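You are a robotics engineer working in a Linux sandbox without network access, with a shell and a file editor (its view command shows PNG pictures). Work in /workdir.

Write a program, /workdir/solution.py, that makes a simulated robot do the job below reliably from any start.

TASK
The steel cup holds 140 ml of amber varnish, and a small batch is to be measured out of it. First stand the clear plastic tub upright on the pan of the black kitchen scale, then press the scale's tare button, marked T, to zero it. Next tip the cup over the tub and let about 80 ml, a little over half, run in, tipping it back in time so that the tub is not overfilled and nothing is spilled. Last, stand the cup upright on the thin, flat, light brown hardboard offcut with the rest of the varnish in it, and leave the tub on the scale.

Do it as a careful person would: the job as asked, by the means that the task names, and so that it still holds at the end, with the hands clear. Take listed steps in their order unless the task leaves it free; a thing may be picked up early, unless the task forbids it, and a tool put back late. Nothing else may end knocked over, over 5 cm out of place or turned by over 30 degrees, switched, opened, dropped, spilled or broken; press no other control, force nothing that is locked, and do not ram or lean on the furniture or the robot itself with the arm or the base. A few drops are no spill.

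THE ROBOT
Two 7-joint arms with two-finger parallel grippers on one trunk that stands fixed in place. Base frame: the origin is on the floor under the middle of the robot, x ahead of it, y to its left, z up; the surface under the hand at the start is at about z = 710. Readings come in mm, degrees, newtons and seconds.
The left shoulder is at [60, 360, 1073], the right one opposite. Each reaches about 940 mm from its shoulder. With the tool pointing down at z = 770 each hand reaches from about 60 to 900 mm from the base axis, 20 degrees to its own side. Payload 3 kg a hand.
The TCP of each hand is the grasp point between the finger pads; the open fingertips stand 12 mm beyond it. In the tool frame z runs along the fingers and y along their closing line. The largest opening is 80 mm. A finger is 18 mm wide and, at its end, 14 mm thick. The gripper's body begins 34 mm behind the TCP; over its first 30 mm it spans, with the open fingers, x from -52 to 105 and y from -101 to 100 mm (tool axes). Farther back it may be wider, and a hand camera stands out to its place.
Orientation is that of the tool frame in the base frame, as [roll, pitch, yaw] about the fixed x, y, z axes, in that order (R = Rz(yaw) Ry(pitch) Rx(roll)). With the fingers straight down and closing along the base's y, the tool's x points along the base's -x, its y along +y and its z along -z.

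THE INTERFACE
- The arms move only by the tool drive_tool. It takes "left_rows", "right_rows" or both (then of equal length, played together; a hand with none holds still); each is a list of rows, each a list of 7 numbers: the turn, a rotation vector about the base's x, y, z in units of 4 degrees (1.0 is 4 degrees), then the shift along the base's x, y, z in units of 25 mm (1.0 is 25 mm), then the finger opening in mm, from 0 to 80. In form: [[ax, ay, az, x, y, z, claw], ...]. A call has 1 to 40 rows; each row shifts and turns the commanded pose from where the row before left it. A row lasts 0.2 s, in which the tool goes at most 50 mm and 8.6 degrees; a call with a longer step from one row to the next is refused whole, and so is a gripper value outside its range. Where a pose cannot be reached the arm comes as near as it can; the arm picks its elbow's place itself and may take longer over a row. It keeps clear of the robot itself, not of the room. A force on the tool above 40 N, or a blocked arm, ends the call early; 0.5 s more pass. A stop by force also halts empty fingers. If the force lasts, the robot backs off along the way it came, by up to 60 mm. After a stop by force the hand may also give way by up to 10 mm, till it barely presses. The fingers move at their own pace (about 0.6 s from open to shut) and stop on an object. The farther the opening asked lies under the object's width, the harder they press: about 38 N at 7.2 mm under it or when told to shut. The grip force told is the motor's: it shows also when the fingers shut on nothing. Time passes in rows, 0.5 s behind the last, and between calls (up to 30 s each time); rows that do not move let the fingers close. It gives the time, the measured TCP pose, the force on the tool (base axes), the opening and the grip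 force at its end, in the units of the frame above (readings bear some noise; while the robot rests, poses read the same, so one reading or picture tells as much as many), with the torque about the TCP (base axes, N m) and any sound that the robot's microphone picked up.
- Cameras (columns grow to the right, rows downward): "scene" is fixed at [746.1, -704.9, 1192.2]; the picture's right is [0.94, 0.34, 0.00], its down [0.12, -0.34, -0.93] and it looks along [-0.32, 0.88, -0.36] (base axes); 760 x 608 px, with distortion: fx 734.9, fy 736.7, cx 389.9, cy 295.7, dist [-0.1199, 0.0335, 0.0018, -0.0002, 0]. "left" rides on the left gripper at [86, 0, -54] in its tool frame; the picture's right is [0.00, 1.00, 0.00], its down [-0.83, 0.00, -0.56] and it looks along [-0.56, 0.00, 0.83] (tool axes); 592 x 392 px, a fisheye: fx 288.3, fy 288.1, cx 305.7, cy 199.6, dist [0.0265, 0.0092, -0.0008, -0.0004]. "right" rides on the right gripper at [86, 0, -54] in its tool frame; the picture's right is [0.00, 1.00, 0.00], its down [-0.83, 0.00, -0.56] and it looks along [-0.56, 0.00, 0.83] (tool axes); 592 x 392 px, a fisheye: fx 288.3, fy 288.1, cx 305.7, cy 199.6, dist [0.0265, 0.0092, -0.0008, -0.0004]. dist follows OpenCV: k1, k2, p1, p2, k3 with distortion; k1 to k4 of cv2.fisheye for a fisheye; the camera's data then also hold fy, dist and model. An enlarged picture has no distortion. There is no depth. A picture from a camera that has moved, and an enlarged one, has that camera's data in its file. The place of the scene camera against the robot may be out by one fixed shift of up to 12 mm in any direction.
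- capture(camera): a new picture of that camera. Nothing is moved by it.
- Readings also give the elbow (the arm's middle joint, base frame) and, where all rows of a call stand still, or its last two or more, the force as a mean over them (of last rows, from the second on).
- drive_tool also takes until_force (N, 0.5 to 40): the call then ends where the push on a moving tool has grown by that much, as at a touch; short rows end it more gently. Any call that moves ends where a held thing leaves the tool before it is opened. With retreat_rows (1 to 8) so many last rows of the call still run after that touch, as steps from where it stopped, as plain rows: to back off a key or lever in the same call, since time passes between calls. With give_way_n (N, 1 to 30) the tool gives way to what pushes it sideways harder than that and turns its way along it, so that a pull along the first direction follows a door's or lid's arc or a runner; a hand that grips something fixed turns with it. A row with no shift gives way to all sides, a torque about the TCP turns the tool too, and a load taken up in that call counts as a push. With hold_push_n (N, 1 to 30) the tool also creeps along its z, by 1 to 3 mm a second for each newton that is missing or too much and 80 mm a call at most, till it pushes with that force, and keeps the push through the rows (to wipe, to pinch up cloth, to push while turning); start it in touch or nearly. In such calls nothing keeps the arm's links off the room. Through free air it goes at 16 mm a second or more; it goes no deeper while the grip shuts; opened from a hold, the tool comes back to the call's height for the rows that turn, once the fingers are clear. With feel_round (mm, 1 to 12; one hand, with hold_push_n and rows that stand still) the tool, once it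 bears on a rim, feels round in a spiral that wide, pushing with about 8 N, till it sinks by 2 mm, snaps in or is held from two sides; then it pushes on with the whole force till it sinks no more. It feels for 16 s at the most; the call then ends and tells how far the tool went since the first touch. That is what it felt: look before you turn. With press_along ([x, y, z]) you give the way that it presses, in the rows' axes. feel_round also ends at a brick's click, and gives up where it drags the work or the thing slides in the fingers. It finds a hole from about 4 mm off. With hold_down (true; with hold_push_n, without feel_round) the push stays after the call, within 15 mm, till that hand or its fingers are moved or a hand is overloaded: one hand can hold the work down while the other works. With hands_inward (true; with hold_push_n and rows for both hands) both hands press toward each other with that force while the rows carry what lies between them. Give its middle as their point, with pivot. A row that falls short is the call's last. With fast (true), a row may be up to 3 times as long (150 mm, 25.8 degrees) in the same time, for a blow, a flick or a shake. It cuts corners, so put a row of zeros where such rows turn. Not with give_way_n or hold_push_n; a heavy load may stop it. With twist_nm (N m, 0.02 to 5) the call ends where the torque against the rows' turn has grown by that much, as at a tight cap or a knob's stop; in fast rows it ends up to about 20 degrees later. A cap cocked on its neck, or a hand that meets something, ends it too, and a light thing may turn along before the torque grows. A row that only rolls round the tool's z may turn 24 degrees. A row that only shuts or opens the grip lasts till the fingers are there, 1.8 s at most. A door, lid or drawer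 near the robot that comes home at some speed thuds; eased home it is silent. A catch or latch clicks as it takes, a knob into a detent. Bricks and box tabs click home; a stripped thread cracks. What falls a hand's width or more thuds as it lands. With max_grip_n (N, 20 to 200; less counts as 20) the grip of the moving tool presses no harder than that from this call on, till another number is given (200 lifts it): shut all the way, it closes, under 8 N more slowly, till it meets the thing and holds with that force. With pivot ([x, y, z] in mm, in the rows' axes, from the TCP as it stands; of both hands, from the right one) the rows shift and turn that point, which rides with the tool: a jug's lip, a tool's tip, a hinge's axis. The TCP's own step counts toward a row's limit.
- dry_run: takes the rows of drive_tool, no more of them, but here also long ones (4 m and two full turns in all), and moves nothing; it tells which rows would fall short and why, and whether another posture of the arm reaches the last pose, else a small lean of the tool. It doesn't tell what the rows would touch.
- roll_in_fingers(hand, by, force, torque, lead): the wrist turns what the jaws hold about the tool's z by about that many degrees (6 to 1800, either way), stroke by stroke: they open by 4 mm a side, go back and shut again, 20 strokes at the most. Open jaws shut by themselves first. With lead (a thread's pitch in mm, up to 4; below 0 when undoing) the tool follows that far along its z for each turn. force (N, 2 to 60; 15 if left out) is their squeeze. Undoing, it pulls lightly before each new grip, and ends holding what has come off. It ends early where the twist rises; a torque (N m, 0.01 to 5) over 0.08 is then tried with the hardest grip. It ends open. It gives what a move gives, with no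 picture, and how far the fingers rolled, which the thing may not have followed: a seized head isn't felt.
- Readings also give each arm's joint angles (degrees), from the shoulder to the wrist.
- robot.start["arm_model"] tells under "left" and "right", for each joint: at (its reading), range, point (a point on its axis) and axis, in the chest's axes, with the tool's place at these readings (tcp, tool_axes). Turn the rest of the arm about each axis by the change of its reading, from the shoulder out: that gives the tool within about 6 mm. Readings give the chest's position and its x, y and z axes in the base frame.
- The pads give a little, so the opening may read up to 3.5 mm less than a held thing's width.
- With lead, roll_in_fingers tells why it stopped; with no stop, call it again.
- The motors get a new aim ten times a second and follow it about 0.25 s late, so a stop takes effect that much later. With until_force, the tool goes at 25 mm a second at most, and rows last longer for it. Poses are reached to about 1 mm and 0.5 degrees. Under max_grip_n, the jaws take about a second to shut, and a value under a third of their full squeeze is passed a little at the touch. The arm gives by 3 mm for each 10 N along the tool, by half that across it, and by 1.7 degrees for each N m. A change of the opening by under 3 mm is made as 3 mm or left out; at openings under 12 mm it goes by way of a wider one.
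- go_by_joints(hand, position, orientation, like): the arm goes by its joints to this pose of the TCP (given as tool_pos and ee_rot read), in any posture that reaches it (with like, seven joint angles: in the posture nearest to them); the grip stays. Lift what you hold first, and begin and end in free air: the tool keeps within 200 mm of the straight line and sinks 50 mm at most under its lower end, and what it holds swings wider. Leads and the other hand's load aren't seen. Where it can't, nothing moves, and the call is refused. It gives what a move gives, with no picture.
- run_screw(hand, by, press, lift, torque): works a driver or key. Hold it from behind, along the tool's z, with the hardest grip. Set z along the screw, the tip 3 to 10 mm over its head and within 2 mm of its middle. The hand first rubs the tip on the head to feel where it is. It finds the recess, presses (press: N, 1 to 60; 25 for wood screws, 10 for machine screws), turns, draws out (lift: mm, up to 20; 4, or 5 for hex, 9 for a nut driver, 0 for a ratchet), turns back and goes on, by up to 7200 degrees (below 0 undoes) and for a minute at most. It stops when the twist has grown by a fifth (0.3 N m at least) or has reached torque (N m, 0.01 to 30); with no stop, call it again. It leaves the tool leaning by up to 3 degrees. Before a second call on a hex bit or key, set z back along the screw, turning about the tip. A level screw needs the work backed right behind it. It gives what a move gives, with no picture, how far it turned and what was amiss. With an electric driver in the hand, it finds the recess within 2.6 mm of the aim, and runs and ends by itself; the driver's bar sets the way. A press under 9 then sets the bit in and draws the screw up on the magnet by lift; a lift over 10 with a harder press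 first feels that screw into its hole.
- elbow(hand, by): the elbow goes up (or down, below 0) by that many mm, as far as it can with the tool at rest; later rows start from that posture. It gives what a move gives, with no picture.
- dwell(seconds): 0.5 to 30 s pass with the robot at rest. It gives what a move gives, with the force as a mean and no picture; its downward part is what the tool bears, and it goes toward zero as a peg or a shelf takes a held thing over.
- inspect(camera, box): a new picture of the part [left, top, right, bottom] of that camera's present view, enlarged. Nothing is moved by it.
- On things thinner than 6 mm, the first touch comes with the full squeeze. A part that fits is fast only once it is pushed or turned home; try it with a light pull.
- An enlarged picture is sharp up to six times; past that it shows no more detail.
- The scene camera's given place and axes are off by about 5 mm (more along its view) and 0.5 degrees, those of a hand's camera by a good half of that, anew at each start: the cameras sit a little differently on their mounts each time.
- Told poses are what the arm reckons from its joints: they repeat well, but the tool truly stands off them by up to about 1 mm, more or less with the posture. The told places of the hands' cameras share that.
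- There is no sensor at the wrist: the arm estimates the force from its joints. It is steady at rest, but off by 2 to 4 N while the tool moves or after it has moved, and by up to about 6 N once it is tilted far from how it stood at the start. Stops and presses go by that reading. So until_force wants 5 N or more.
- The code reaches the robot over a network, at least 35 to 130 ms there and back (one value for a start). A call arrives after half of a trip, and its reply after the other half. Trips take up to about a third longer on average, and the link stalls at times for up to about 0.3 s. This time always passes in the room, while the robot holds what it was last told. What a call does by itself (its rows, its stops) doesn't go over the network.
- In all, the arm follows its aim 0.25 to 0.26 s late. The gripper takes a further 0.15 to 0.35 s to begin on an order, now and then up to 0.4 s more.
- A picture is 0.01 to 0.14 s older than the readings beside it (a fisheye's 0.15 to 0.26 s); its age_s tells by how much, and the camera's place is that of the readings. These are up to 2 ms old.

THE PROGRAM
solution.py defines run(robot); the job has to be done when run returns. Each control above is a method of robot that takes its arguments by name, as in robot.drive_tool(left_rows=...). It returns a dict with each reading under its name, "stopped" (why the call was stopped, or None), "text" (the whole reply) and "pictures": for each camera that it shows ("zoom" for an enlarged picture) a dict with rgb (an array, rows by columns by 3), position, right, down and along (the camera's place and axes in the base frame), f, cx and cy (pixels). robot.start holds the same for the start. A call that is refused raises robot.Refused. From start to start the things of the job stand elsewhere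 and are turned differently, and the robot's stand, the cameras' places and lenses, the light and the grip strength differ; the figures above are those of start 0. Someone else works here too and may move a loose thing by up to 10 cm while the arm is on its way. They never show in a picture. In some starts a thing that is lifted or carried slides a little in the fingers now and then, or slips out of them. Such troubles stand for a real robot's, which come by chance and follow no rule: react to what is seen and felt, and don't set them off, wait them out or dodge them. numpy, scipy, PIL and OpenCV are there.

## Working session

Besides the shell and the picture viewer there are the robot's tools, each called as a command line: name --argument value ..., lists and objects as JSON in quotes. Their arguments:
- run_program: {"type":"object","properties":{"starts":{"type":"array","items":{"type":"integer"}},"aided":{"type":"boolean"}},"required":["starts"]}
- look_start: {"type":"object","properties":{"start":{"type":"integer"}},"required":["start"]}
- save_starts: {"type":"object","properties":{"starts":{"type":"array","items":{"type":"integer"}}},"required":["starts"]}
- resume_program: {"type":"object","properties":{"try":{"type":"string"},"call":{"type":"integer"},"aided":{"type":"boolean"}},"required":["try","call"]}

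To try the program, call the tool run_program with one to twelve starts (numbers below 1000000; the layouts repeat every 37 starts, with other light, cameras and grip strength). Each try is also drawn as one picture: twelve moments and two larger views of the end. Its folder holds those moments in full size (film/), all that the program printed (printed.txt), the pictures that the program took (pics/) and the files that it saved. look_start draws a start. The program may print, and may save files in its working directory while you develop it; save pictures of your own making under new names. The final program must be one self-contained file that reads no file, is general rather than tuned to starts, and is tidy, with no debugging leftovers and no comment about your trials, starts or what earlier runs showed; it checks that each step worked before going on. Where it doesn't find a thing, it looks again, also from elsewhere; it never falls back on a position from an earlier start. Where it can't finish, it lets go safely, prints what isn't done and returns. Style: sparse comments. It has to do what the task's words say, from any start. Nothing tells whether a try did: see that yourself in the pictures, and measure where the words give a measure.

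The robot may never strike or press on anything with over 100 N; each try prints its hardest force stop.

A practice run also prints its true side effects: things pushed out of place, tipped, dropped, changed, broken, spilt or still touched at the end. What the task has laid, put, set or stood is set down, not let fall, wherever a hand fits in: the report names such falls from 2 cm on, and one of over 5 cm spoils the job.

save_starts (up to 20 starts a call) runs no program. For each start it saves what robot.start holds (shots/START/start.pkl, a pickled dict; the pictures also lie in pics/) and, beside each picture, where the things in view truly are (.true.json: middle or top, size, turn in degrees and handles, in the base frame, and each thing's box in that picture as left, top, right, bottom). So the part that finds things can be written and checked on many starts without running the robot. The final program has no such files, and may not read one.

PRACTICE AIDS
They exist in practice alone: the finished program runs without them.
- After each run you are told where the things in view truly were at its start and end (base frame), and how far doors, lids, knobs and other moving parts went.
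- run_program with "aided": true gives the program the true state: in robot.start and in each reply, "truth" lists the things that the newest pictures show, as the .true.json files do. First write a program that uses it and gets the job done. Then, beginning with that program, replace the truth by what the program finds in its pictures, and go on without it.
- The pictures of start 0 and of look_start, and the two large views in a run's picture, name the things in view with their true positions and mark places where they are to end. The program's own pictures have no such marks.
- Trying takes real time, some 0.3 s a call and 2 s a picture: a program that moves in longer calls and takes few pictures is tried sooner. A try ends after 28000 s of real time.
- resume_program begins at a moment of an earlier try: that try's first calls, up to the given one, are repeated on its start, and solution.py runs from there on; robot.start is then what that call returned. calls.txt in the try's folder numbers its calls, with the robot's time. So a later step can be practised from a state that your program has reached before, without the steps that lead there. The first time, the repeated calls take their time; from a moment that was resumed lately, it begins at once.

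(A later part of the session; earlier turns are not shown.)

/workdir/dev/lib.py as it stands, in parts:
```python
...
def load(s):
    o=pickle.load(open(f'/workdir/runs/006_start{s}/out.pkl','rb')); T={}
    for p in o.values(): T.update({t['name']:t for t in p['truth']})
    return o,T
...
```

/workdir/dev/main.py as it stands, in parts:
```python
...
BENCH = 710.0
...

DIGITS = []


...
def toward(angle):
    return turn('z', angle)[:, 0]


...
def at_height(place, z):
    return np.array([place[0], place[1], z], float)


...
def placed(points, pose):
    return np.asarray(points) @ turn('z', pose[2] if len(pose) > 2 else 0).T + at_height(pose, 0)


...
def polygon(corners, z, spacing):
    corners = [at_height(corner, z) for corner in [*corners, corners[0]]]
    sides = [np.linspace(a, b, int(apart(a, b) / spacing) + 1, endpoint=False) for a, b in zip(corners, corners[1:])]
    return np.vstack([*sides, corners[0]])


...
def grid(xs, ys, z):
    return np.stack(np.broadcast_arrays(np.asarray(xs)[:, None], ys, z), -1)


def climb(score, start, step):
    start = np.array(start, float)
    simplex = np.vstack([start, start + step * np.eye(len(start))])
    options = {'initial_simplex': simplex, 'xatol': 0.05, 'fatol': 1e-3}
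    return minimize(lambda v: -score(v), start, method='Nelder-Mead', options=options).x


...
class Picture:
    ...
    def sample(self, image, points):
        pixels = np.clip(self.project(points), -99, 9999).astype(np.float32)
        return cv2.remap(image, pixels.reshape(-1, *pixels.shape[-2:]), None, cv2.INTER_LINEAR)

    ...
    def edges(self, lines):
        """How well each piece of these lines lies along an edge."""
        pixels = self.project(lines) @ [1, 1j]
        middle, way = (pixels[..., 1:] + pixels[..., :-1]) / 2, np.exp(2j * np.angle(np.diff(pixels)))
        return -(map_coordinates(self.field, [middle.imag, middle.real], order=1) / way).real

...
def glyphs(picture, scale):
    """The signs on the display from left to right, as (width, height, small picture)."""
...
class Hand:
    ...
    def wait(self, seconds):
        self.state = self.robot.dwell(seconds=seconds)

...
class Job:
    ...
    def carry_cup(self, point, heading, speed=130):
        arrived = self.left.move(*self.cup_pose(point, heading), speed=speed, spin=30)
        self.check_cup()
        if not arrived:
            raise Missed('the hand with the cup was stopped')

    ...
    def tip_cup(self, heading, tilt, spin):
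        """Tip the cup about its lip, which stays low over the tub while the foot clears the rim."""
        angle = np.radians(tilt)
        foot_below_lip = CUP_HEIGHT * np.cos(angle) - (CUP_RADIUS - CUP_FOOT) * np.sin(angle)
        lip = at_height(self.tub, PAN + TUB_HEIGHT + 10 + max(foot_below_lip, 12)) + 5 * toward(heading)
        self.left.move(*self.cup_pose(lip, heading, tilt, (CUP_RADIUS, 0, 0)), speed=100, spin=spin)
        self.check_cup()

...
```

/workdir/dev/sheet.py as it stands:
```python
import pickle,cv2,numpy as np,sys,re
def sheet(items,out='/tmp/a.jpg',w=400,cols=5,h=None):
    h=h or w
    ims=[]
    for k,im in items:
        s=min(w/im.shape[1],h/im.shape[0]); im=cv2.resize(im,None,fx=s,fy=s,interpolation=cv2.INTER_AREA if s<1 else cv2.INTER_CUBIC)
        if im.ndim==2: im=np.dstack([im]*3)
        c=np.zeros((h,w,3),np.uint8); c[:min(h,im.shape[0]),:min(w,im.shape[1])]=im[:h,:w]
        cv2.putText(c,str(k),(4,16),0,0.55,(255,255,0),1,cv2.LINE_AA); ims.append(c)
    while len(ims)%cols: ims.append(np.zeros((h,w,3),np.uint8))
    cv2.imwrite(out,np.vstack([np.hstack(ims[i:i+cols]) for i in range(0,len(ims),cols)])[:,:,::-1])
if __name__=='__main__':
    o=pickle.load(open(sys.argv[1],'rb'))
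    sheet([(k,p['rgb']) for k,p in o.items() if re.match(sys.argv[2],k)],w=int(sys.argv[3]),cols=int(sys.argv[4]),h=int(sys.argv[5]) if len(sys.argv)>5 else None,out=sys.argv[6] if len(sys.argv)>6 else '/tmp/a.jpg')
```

```bash
cd /workdir; grep -v -E '^(weigh|tip_cup)| l move ' runs/007_start0/log.txt | cut -c1-190 | head -90; cat >> dev/lib.py <<'EOF'
def pics(run):
    o=pickle.load(open(f'/workdir/runs/{run}/out.pkl','rb'))
    for p in o.values(): p['rgb']=cv2.imdecode(p['rgb'],1)
    return {int(k[:3]):dict(p,cam=k[4:]) for k,p in o.items()}
def main():
    import importlib.util
    spec=importlib.util.spec_from_file_location('m','/workdir/dev/main.py'); m=importlib.util.module_from_spec(spec); spec.loader.exec_module(m); return m
EOF
cat > dev/show.py <<'EOF'
exec(open('/workdir/dev/lib.py').read())
o=pics(sys.argv[1]); ks=[int(k) for k in sys.argv[2].split(',')] if len(sys.argv)>2 and sys.argv[2]!='all' else [k for k,p in o.items() if p['cam']!='zoom']
w=int(sys.argv[3]) if len(sys.argv)>3 else 480
sheet([(f"{k} {o[k]['cam']}",o[k]['rgb']) for k in ks],w=w,cols=min(len(ks),1920//w),h=w*2//3)
EOF
```

```text
  1.6 l <genexpr> [435.2, 169.3, 1004.4] w 80.1 F [0.8, -0.4, -1.1] q [ 16  -3   7 130  10  76  18] 
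  5.0 r <genexpr> [554.4, -190.2, 1004.5] w 80.1 F [-1.7, 0.4, 1.7] q [  9  14   8 108   5  82  15] 
  9.1 l <genexpr> [420.1, 429.8, 1000.7] w 80.1 F [-0.1, -1.3, 0.1] q [ -1 -27 -10 157  -6  50  -6] 
find_scale pic 1 near [421.8 209.7] 330 -> [610.8  67.6  -0.8] err [-3.2 -2.4]
find_tub pic 1 near [ 499.7 -187.9] 330 -> [477.  -96.5] err [-1.   1.5]
find_cup pic 1 near [380.4 169.9] 330 -> None err None
find_cup pic 1 near [421.8 209.7] 330 -> [590.3 -77.8] err [-2.7 -1.8]
find_offcut pic 1 near [380.4 169.9] 330 -> [335.5 148.3 220.1] err [-3.7  0.5]
  15.2 r <genexpr> [646.7, 41.9, 896.8] w 80.1 F [-0.3, -1.6, 0.4] q [26 42 10 82 -4 61 36] 
find_scale pic 2 near [610.8  67.6] 130 -> [613.2  71.4   0. ] err [-0.8  1.4]
roomiest (0, 230)
  19.4 r <genexpr> [439.4, -140.6, 856.3] w 38.5 F [0.9, -0.2, 0.8] q [ 25   5   6 153   8  15  64] 
find_tub pic 3 near [477.  -96.5] 130 -> [477.5 -96.2] err [-0.5  1.8]
roomiest (0, 230)
  22.0 r <genexpr> [445.2, -134.5, 796.3] w 38.5 F [-0.3, -1.0, -0.8] q [ 25  18   6 150   7   6  63] 
find_tub pic 4 near [477.5 -96.2] 20 -> [478.2 -96. ] err [0.2 2. ]
  24.2 r <genexpr> [447.1, -133.7, 776.8] w 38.5 F [0.1, -0.8, 0.1] q [ 26  21   5 149   7   3  64] 
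  26.5 r feel [450.7, -129.5, 742.6] w 38.5 F [1.2, 0.6, 1.6] q [ 26  28   5 146   7  -1  63] 
  29.8 r grip [451.0, -128.6, 744.4] w 4.9 F [1.3, 0.6, 4.8] q [ 26  28   5 146   7  -1  63] 
  31.6 r <genexpr> [450.3, -129.2, 832.7] w 4.5 F [-1.4, -1.8, -2.0] q [ 29  11   2 150   7  12  65] 
  35.0 r <genexpr> [655.8, 83.6, 834.8] w 4.5 F [1.1, -1.4, -0.4] q [38 48 -2 84  2 41 90] 
find_scale pic 5 near [613.2  71.4] 130 -> [614.1  71.6   0.1] err [0.1 1.6]
  37.8 r <genexpr> [681.9, 46.7, 830.2] w 4.5 F [-2.2, 1.4, -0.3] q [35 48 -2 84  3 41 87] 
  39.2 r <genexpr> [681.7, 46.6, 781.9] w 4.5 F [-0.6, -1.4, 1.5] q [35 54 -2 82  3 37 86] 
  40.8 r feel [682.9, 47.3, 760.3] w 4.9 F [-1.3, -0.6, 6.3] q [35 56 -2 81  3 34 86] 
  43.3 r grip [683.4, 47.4, 761.7] w 33.6 F [-1.3, -0.1, 0.3] q [35 56 -2 82  3 34 86] 
  44.5 r <genexpr> [672.5, 39.5, 835.8] w 33.6 F [-0.2, 1.1, -0.6] q [35 46 -3 88  3 39 86] 
  45.4 r <genexpr> [672.3, 39.7, 839.9] w 33.6 F [-0.2, -0.4, -2.0] q [35 45 -3 88  3 40 86] 
  48.2 r <genexpr> [649.7, 46.9, 896.7] w 33.6 F [0.4, -1.3, -1.5] q [27 44  9 79 -4 62 36] 
find_scale pic 6 near [614.1  71.6] 130 -> [613.3  71.3  -0. ] err [-0.7  1.3]
find_tub pic 6 near [717.3  71.3] 45 -> [715.5  72.8] err [-1.5  1.8]
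roomiest (2, 200)
  51.4 r <genexpr> [613.6, 16.7, 823.6] w 9.4 F [-1.9, 0.3, 1.2] q [ 25  40  11  99 -10  41  20] 
  52.6 r <genexpr> [613.3, 16.2, 756.4] w 0.0 F [0.2, -1.6, 1.0] q [ 26  48   9  96 -11  37  21] 
  54.4 r feel [613.9, 16.4, 740.8] w 0.0 F [0.1, 1.2, 2.3] q [ 26  50   9  95 -12  36  21] stopped in row 5 (right hand): the force on the tool changed by as much as was asked; the 
  55.7 r <genexpr> [612.8, 15.6, 822.7] w 0.0 F [1.5, 0.9, 0.1] q [ 25  40  10  99 -10  42  21] 
  57.0 r <genexpr> [612.5, 16.3, 839.8] w 79.8 F [0.5, -0.6, 1.1] q [ 25  39  10  99 -10  44  20] 
  58.4 r <genexpr> [649.4, 46.0, 897.0] w 79.8 F [-1.7, -0.6, -1.1] q [28 43  8 80 -4 61 36] 
find_scale pic 7 near [613.3  71.3] 130 -> [613.4  71.5  -0.1] err [-0.6  1.5]
  66.4 r <genexpr> [649.1, 46.2, 899.5] w 79.8 F [-1.2, -0.5, -1.7] q [28 43  8 80 -4 62 36] 
  70.9 r <genexpr> [399.8, -470.7, 999.7] w 79.8 F [0.7, -1.3, -0.3] q [ -5 -29 -14 158  -8  51 -11] 
roomiest (0, -122)
  74.9 l <genexpr> [633.4, -7.2, 855.0] w 80.1 F [-0.5, 1.5, -1.0] q [17 44  9 90 39 60 58] 
find_cup pic 10 near [590.3 -77.8] 130 -> [592.1 -77.4] err [-0.9 -1.4]
roomiest (0, -121)
  77.7 l <genexpr> [611.2, -45.9, 802.3] w 80.1 F [0.7, 0.1, -0.8] q [20 49 11 90 41 54 57] 
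find_cup pic 11 near [592.1 -77.4] 20 -> [592.5 -76.2] err [-0.5 -0.2]
  79.9 l <genexpr> [610.7, -47.6, 797.1] w 80.1 F [-0.2, 0.9, -0.4] q [20 50 11 89 41 53 57] 
  82.5 l feel [593.0, -74.4, 759.6] w 80.1 F [0.4, 0.7, 0.6] q [22 54 12 88 42 49 57] 
  84.1 l grip [593.2, -74.3, 759.8] w 68.6 F [1.0, 0.6, 0.8] q [22 54 12 88 42 49 57] 
  86.6 l <genexpr> [594.2, -73.9, 860.3] w 68.6 F [1.1, 0.3, -3.3] q [22 42 12 92 41 55 62] 
measure_hold (array([ 11. ,  -0. , -10.2]), np.float64(40.0), [[593.0, -75.0, 842.0], 0])
  92.0 l <genexpr> [733.6, 148.0, 856.9] w 68.6 F [0.4, 0.9, -2.2] q [ 6 46  5 84 43 61 60] 
  95.3 r <genexpr> [455.3, -86.1, 944.5] w 79.8 F [0.2, -1.5, 0.3] q [ 28  -3   7 147   5  26 -14] 
find_scale pic 13 near [613.4  71.5] 130 -> [612.8  69.8  -0.6] err [-1.2 -0.2]
measure_hold (array([ 10.9,  -0.1, -10.3]), np.float64(38.8), [[733.0, 146.0, 839.0], 1])
find_tub pic 16 near [716.7  68.7] 45 -> [718.1  69.4] err [ 1.1 -1.6]
  103.5 l <genexpr> [725.7, 101.1, 828.8] w 68.6 F [1.2, 1.1, -1.9] q [ 9 49  6 84 43 56 61] 
  106.1 l <genexpr> [726.3, 104.6, 837.1] w 68.6 F [0.4, 0.5, -2.9] q [21 46 -4 86 29 50 76] 
  114.3 l <genexpr> [726.0, 102.9, 836.8] w 68.6 F [1.1, 0.1, -2.2] q [26 46 -9 86 23 49 81] 
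  122.1 l <genexpr> [726.3, 103.2, 837.3] w 68.6 F [1.9, -0.7, -2.6] q [ 29  46 -11  86  19  50  84] 
  129.7 l <genexpr> [725.7, 102.9, 837.0] w 68.6 F [0.5, 0.1, -2.5] q [ 31  46 -13  86  17  49  87] 
  137.4 l <genexpr> [725.8, 101.8, 836.8] w 68.6 F [0.8, 0.2, -3.5] q [ 33  47 -15  86  14  50  90] 
  145.2 l <genexpr> [726.1, 101.7, 836.3] w 68.6 F [0.8, -0.5, -2.3] q [ 35  47 -17  85  12  50  92] 
  153.3 l <genexpr> [725.6, 100.0, 836.8] w 68.6 F [1.8, 0.6, -2.3] q [ 37  48 -18  84  10  51  94] 
  160.9 l <genexpr> [724.7, 100.2, 834.2] w 68.6 F [0.9, 0.3, -1.3] q [ 39  49 -20  84   8  51  97] 
  168.7 l <genexpr> [725.3, 98.1, 835.3] w 68.6 F [2.0, -0.2, -1.8] q [ 40  49 -21  83   6  52  98] 
  176.4 l <genexpr> [724.2, 97.9, 832.9] w 68.6 F [1.5, 0.3, -1.2] q [ 42  51 -23  82   3  53 101] 
  184.2 l <genexpr> [725.1, 95.8, 832.6] w 68.6 F [1.3, 0.6, -2.0] q [ 44  52 -25  81   1  54 103] 
  191.9 l <genexpr> [724.1, 95.8, 830.4] w 68.6 F [1.2, -0.5, -1.1] q [ 45  53 -26  81   0  55 104] 
  199.7 l <genexpr> [724.2, 93.6, 830.0] w 68.2 F [1.4, -0.1, -1.9] q [ 47  54 -27  79  -2  57 106] 
  207.5 l <genexpr> [723.6, 92.9, 826.9] w 68.2 F [1.3, -0.7, -1.5] q [ 48  55 -28  78  -3  58 108] 
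  215.2 l <genexpr> [723.6, 91.4, 826.4] w 68.2 F [2.1, 0.1, -2.5] q [ 49  57 -30  76  -5  60 109] 
  223.0 l <genexpr> [722.1, 88.8, 824.1] w 68.2 F [0.5, -0.4, -1.5] q [ 51  58 -31  75  -7  61 111] 
  242.2 l <genexpr> [725.3, 99.8, 835.7] w 68.2 F [0.1, 0.0, -1.3] q [ 39  48 -20  84   7  51  96] 
  244.1 l <genexpr> [726.7, 103.9, 836.5] w 68.2 F [0.0, 0.0, -2.5] q [24 46 -8 86 27 50 78] 
  245.9 l <genexpr> [725.0, 101.4, 828.9] w 68.2 F [0.9, 2.4, -1.0] q [10 49  4 84 44 57 61] 
  259.3 r <genexpr> [399.3, -470.0, 999.3] w 79.8 F [-1.0, -0.3, 0.6] q [ -5 -29 -13 158  -8  51 -12] 
  260.5 l <genexpr> [725.4, 101.6, 869.4] w 68.2 F [0.5, 0.7, -1.1] q [10 45  4 85 43 60 64] 
roomiest (0, -120)
  265.6 l <genexpr> [380.4, 228.6, 867.9] w 68.2 F [0.3, 0.0, -1.5] q [  4   0   5 155  48  52  30] 
find_offcut pic 97 near [335.5 148.3] 130 -> [339.1 147.7 221.3] err [-0.2 -0. ]
measure_hold (array([ 11. ,  -0.1, -10.5]), np.float64(39.4), [[380.0, 227.0, 850.0], 1])
roomiest (0, -119)
  270.7 l <genexpr> [340.5, 149.1, 867.8] w 68.2 F [-0.5, 1.4, -0.7] q [ 12  -2  12 158  60  47  33] 
  272.3 l <genexpr> [339.7, 149.7, 782.7] w 68.2 F [0.2, 0.1, -1.3] q [ 12  16  13 153  70  38  19] 
  274.2 l feel [339.6, 149.3, 761.6] w 67.9 F [-0.1, 0.0, -0.7] q [ 12  20  14 152  73  36  15] stopped in row 6 (left hand): the force on the tool changed by as much as was asked; the c
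  275.6 l grip [339.6, 149.3, 761.6] w 80.1 F [-0.3, -0.3, -0.6] q [ 12  20  14 152  73  36  15] 
  276.8 l <genexpr> [364.7, 193.4, 823.5] w 80.1 F [0.0, 0.5, -1.2] q [  8   8   8 155  58  45  25] 
  278.0 l <genexpr> [364.5, 194.1, 904.5] w 80.1 F [-0.4, -0.6, -1.2] q [  7  -8   7 157  50  55  37] 
```

```bash
cd /workdir; grep -E '^find_(cup|offcut)' runs/007_start0/log.txt | sed -n 6,14p; python3 dev/show.py 007_start0 3,4,5,6,11,13,16,97,99 592
```

```text
find_offcut pic 97 near [335.5 148.3] 130 -> [339.1 147.7 221.3] err [-0.2 -0. ]
find_cup pic 99 near [339.1 147.7] 130 -> [338.3 147. ] err [-0.7 -1. ]
find_offcut pic 99 near [339.1 147.7] 130 -> None err None
find_cup pic 100 near [338.3 147. ] 130 -> [338.7 147.5] err [-0.3 -0.5]
find_cup pic 101 near [338.7 147.5] 20 -> [337.7 147.5] err [-1.3 -0.5]
find_offcut pic 103 near [380 170] 330 -> [335.6 148.6 220.1] err [-3.7  0.8]
find_offcut pic 104 near [335.6 148.6] 130 -> [339.  147.7 221.2] err [-0.2 -0. ]
find_cup pic 106 near [339.  147.7] 130 -> [338.6 147.3] err [-0.4 -0.7]
find_offcut pic 106 near [339.  147.7] 130 -> None err None
```

View /tmp/a.jpg

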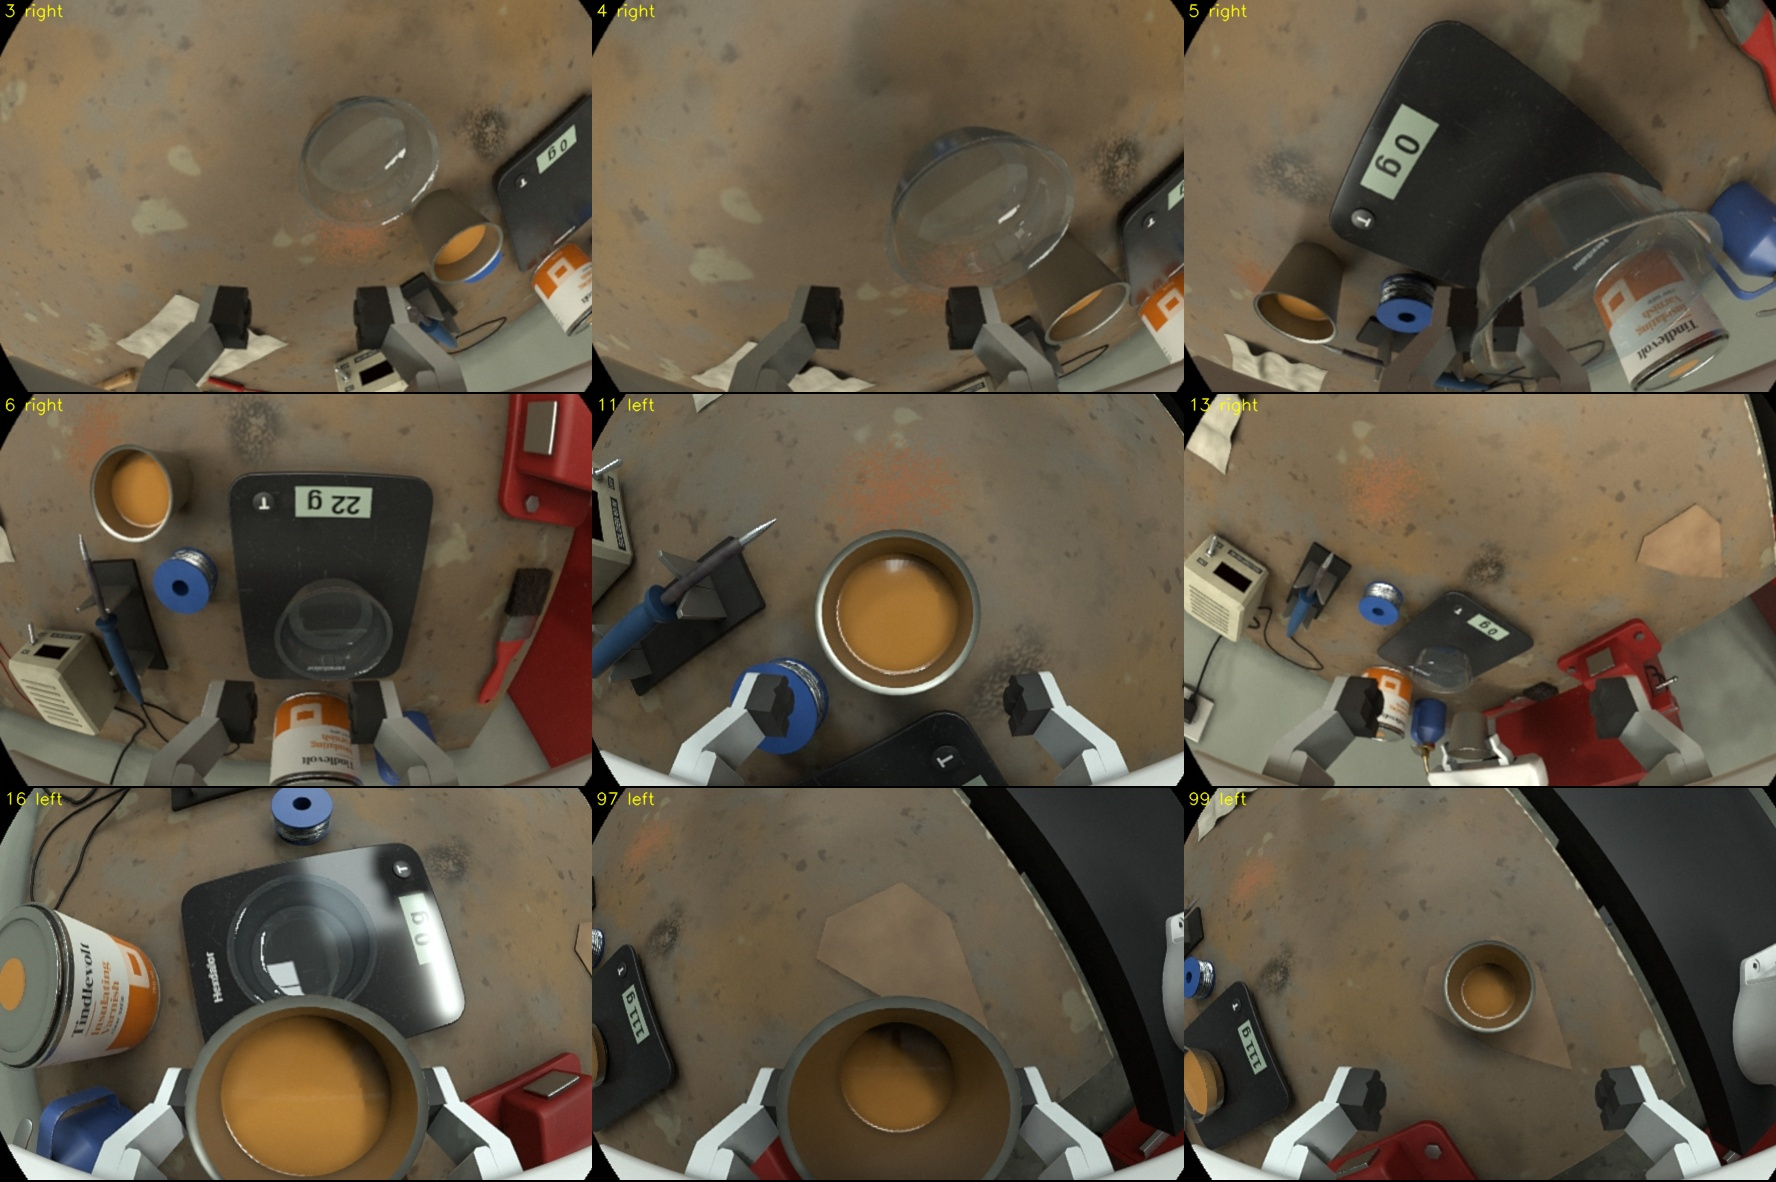

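```bash
cd /workdir; cat > /tmp/t.py <<'EOF'
exec(open('/workdir/dev/lib.py').read())
o=pics('007_start0'); m=main()
items=[]
for k,p in o.items():
    if p['cam']=='zoom':
        P=m.Picture(p); outline=m.polygon(m.DISPLAY,728,1.5)
        pose=m.climb(lambda v: P.edges(m.placed(outline,v)).mean(),[613,70,0],1.0)
        f=m.placed(m.grid(np.arange(13,-13,-0.4),np.arange(31,-31,-0.4),728),pose)
        items.append(('%d %.1f'%(k,p['clock']),np.vstack([np.zeros((18,155,3),np.uint8),P.sample(P.rgb,f)])))
sheet(items,w=155,cols=12,h=84)
G=pickle.load(open('runs/007_start0/glyphs.pkl','rb'))
for g in G[::6]: print([(round(a,1),round(b,1)) for a,b,c in g])
EOF
python3 /tmp/t.py
```

```text
[(np.float64(10.2), np.float64(15.2)), (np.float64(10.8), np.float64(16.0))]
[(np.float64(10.2), np.float64(15.0)), (np.float64(10.8), np.float64(16.0))]
[(np.float64(10.2), np.float64(15.0)), (np.float64(10.8), np.float64(16.0))]
[(np.float64(11.4), np.float64(15.0)), (np.float64(11.0), np.float64(16.2))]
[(np.float64(9.8), np.float64(14.6)), (np.float64(10.4), np.float64(15.0)), (np.float64(10.8), np.float64(16.0))]
[(np.float64(10.4), np.float64(15.0)), (np.float64(9.8), np.float64(14.6)), (np.float64(10.8), np.float64(16.0))]
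[(np.float64(11.4), np.float64(15.0)), (np.float64(10.6), np.float64(15.2)), (np.float64(10.8), np.float64(16.2))]
[(np.float64(10.2), np.float64(15.0)), (np.float64(10.2), np.float64(15.0)), (np.float64(10.8), np.float64(16.0))]
[(np.float64(10.0), np.float64(15.0)), (np.float64(11.4), np.float64(15.0)), (np.float64(10.8), np.float64(16.2))]
[(np.float64(10.6), np.float64(15.0)), (np.float64(10.0), np.float64(14.6)), (np.float64(10.8), np.float64(16.0))]
[(np.float64(10.2), np.float64(15.0)), (np.float64(10.6), np.float64(15.0)), (np.float64(10.8), np.float64(16.0))]
[(np.float64(9.0), np.float64(13.6)), (np.float64(9.2), np.float64(14.0)), (np.float64(9.4), np.float64(13.6)), (np.float64(10.0), np.float64(14.8))]
[(np.float64(9.0), np.float64(13.6)), (np.float64(9.2), np.float64(13.6)), (np.float64(9.4), np.float64(14.0)), (np.float64(10.0), np.float64(14.8))]
[(np.float64(9.0), np.float64(13.6)), (np.float64(9.2), np.float64(13.6)), (np.float64(9.0), np.float64(13.6)), (np.float64(10.0), np.float64(14.8))]
```

View /tmp/a.jpg

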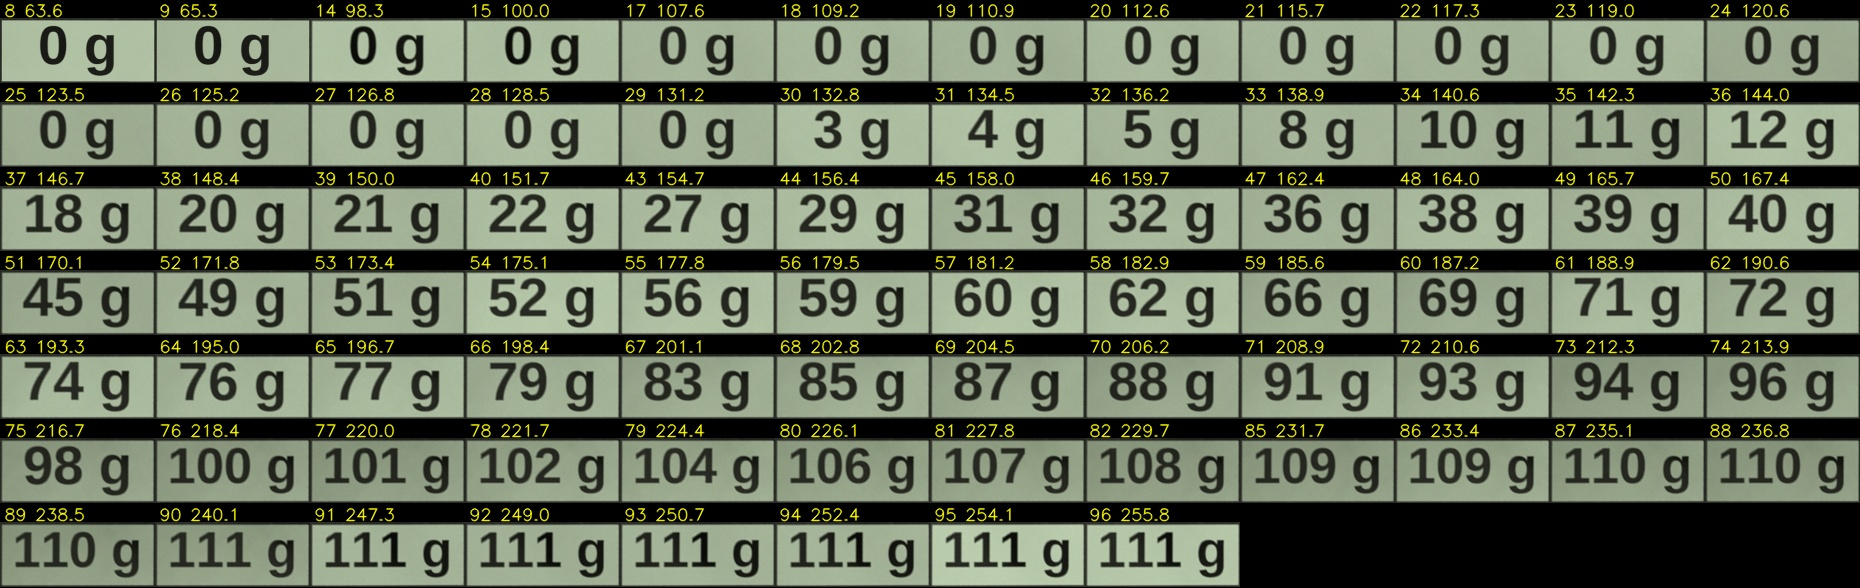

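```bash
cd /workdir; cat > /tmp/t.py <<'EOF'
exec(open('/workdir/dev/lib.py').read())
G=pickle.load(open('runs/007_start0/glyphs.pkl','rb'))
lab=[0]*17+[3,4,5,8,10,11,12,18,20,21,22,27,29,31,32,36,38,39,40,45,49,51,52,56,59,60,62,66,69,71,72,74,76,77,79,83,85,87,88,91,93,94,96,98,100,101,102,104,106,107,108,109,109,110,110,110]+[111]*7
print(len(G),len(lab))
D={d:[] for d in range(10)}; gs=[]
for g,l in zip(G,lab):
    assert len(g)==len(str(l))+1,(l,len(g))
    for (w,h,s),c in zip(g,str(l)): D[int(c)].append(s)
    gs.append(g[-1][2])
M=[np.clip(np.round(np.mean(D[d],0)*9),0,9).astype(int) for d in range(10)]
txt=[' '.join(''.join(map(str,r)) for r in m_) for m_ in M]
for d in range(10):
    C=np.array([[np.corrcoef(s.ravel(),m_.ravel())[0,1] for m_ in M] for s in D[d]])
    print(d,len(D[d]),C[:,d].min().round(3),np.delete(C,d,1).max().round(3))
print('g',np.array([[np.corrcoef(s.ravel(),m_.ravel())[0,1] for m_ in M] for s in gs]).max(0))
s=open('dev/main.py').read()
s=s.replace("DIGITS = []\n","# The display's digits 0 to 9: nine rows of six ink levels each.\nDIGITS = ["+",\n          ".join(repr(t) for t in txt)+"]\n")
open('dev/main.py','w').write(s)
EOF
python3 /tmp/t.py; grep -n -E ' (8[4-9]|9[0-3])\.[0-9]' runs/007_start0/calls.txt | head; sed -n 1,3p runs/007_start0/calls.txt | cut -c1-200
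cat > dev/e6.py <<'EOF'
def run(robot):
    job = Job(robot); job.left.opening = 0
    job.rim = np.array([10.9, -0.1, -10.3]); job.lean = 38.8; job.tub = np.array([520., 60.])
    heading = -103.8
    job.carry_cup(at_height(job.tub, BENCH + 100) - 30 * toward(heading), heading)
    job.tip_cup(heading, 0, 20)
    for tilt in [20, 28, 32] + list(range(36, 74, 3)):
        job.tip_cup(heading, tilt, 15); job.left.wait(6.7)
    job.left.wait(10)
    for back in np.linspace(tilt, 0, 4)[1:]: job.tip_cup(heading, back, 35)
    job.left.wait(8)
EOF
cat dev/main.py dev/e6.py > solution.py
```

```text
80 80
0 34 0.991 0.72
1 47 0.995 0.309
2 12 0.995 0.552
3 8 0.996 0.716
4 7 0.995 0.117
5 7 0.993 0.699
6 10 0.993 0.72
7 10 0.997 0.468
8 10 0.993 0.735
9 13 0.994 0.727
g [ 0.71 -0.45  0.23  0.32 -0.17  0.33  0.42 -0.02  0.44  0.81]
56:56 84.1 s drive_tool
57:57 86.6 s drive_tool
58:58 87.7 s dwell
59:59 87.8 s capture
60:60 92.0 s drive_tool
1 1.6 s drive_tool
2 2.8 s dwell
3 2.9 s capture
```

resume_program --try "runs/007_start0" --call 58 --aided true

```text
start 0: the program ran to its end; ended at 253 s after 39 calls; force stops 0; side effects: spilled 85 ml or g; varnish cup is still touched; something was spilt; picture: runs/008_start0/film.png
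truly, at the start (base frame, mm): clear plastic tub middle [478.0, -98.0, 732.0], turned 102.0 degrees; kitchen scale pan top [718.0, 70.0, 728.0], turned -90.0 degrees; kitchen scale tare button middle [614.0, 15.0, 729.0], slid to -0.0 (shut 0.0, open 2.0); steel varnish cup middle [593.0, -76.0, 742.0], turned 2.0 degrees; hardboard offcut middle [322.0, 162.0, 712.0], turned -140.0 degrees; vice jaw middle [532.0, 350.0, 780.0], slid to 0.0 (shut 0.0, open 80.0); cotton rag middle [573.0, -433.0, 715.0], its own corners [[658.0, -333.0, 711.0], [481.0, -339.0, 714.0], [482.0, -531.0, 713.0], [665.0, -529.0, 712.0]], 87% lying open; vice screw bar middle [532.0, 425.0, 756.0], turned to 0.0 degrees (shut 0.0, open 200.0); reel of solder middle [685.0, -65.0, 725.0], turned -180.0 degrees; soldering station switch middle [743.0, -312.0, 744.0], turned to -22.0 degrees (shut -22.0, open 22.0); soldering iron middle [727.0, -155.0, 752.0], turned 180.0 degrees; soldering iron rest middle [740.0, -155.0, 737.0], turned 180.0 degrees; kitchen scale middle [700.0, 70.0, 719.0], turned -90.0 degrees; soldering station middle [820.0, -280.0, 752.0], turned 180.0 degrees; red test prod middle [655.0, -510.0, 718.0], turned 180.0 degrees; paint brush middle [780.0, 310.0, 718.0], turned -177.0 degrees
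truly, at the end (base frame, mm): clear plastic tub middle [717.0, 71.0, 750.0], turned 88.0 degrees; kitchen scale pan top [718.0, 70.0, 728.0], turned -90.0 degrees; kitchen scale tare button middle [614.0, 15.0, 729.0], slid to -0.0 (shut 0.0, open 2.0); steel varnish cup middle [528.0, 91.0, 811.0], turned 20.0 degrees; hardboard offcut middle [322.0, 162.0, 712.0], turned -140.0 degrees; kitchen scale middle [700.0, 70.0, 719.0], turned -90.0 degrees; reel of solder middle [685.0, -65.0, 725.0], turned -180.0 degrees; vice jaw middle [532.0, 350.0, 780.0], slid to 0.0 (shut 0.0, open 80.0); cotton rag middle [573.0, -433.0, 715.0], its own corners [[658.0, -333.0, 711.0], [481.0, -339.0, 714.0], [482.0, -531.0, 713.0], [665.0, -529.0, 712.0]], 87% lying open; vice screw bar middle [532.0, 425.0, 756.0], turned to 0.0 degrees (shut 0.0, open 200.0); soldering iron rest middle [740.0, -155.0, 737.0], turned 180.0 degrees; paint brush middle [780.0, 310.0, 718.0], turned -177.0 degrees; soldering iron middle [727.0, -155.0, 752.0], turned 180.0 degrees; lid middle [900.0, 60.0, 829.0], turned -90.0 degrees; tin of insulating varnish middle [900.0, 60.0, 768.0], turned -90.0 degrees; red test prod middle [655.0, -510.0, 718.0], turned 180.0 degrees
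truly, parts that move: kitchen scale tare button slides from 0 (shut) to 2 (open) mm: -0 at the start, -0 to 1.6 on the way, -0 at the end; vice jaw slides from 0 (shut) to 80 (open) mm: 0 at the start, 0 to 0 on the way, 0 at the end; vice screw bar turns from 0 (shut) to 200 (open) degrees: 0 at the start, 0 to 0 on the way, 0 at the end; soldering station switch turns from -22 (shut) to 22 (open) degrees: -22 at the start, -22 to -22 on the way, -22 at the end; lab oven heat dial turns from 0 (shut) to 270 (open) degrees: -0 at the start, -0 to -0 on the way, -0 at the end
```

```bash
cd /workdir; cat > /tmp/t.py <<'EOF'
exec(open('/workdir/dev/lib.py').read())
g=np.mgrid[-33:33:.4,-33:33:.4,-61:0:.4].reshape(3,-1).T
for r1,r0 in[(32,27),(32,26),(31.5,25)]:
    P=g[np.hypot(g[:,0],g[:,1])<r1+(r1-r0)*g[:,2]/61]
    out=[]
    for t in [0,30,33,36,39,42,48,54,60,66,72,75,80]:
        a=np.radians(t); h=-(P[:,0]-r1)*np.sin(a)+P[:,2]*np.cos(a)
        out.append((t,round((h<0).sum()*.064/1000)))
    print(r1,r0,out)
o=pics('007_start0')
sheet([(k,o[k]['rgb']) for k in (41,42,83,84)],w=900,cols=2,h=620)
EOF
python3 /tmp/t.py; ls runs/008_start0 runs/008_start0/film
```

```text
32 27 [(0, 168), (30, 112), (33, 106), (36, 99), (39, 92), (42, 84), (48, 67), (54, 51), (60, 36), (66, 23), (72, 13), (75, 9), (80, 3)]
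32 26 [(0, 162), (30, 107), (33, 101), (36, 95), (39, 88), (42, 81), (48, 64), (54, 48), (60, 34), (66, 22), (72, 12), (75, 8), (80, 2)]
31.5 25 [(0, 154), (30, 102), (33, 96), (36, 90), (39, 84), (42, 77), (48, 62), (54, 46), (60, 32), (66, 21), (72, 11), (75, 7), (80, 2)]
runs/008_start0:
calls.txt
film
film.png
printed.txt
solution.py

runs/008_start0/film:
00_0s.png
01_21s.png
02_38s.png
03_49s.png
04_65s.png
05_83s.png
06_102s.png
07_128s.png
08_153s.png
09_171s.png
10_220s.png
11_253s.png
```

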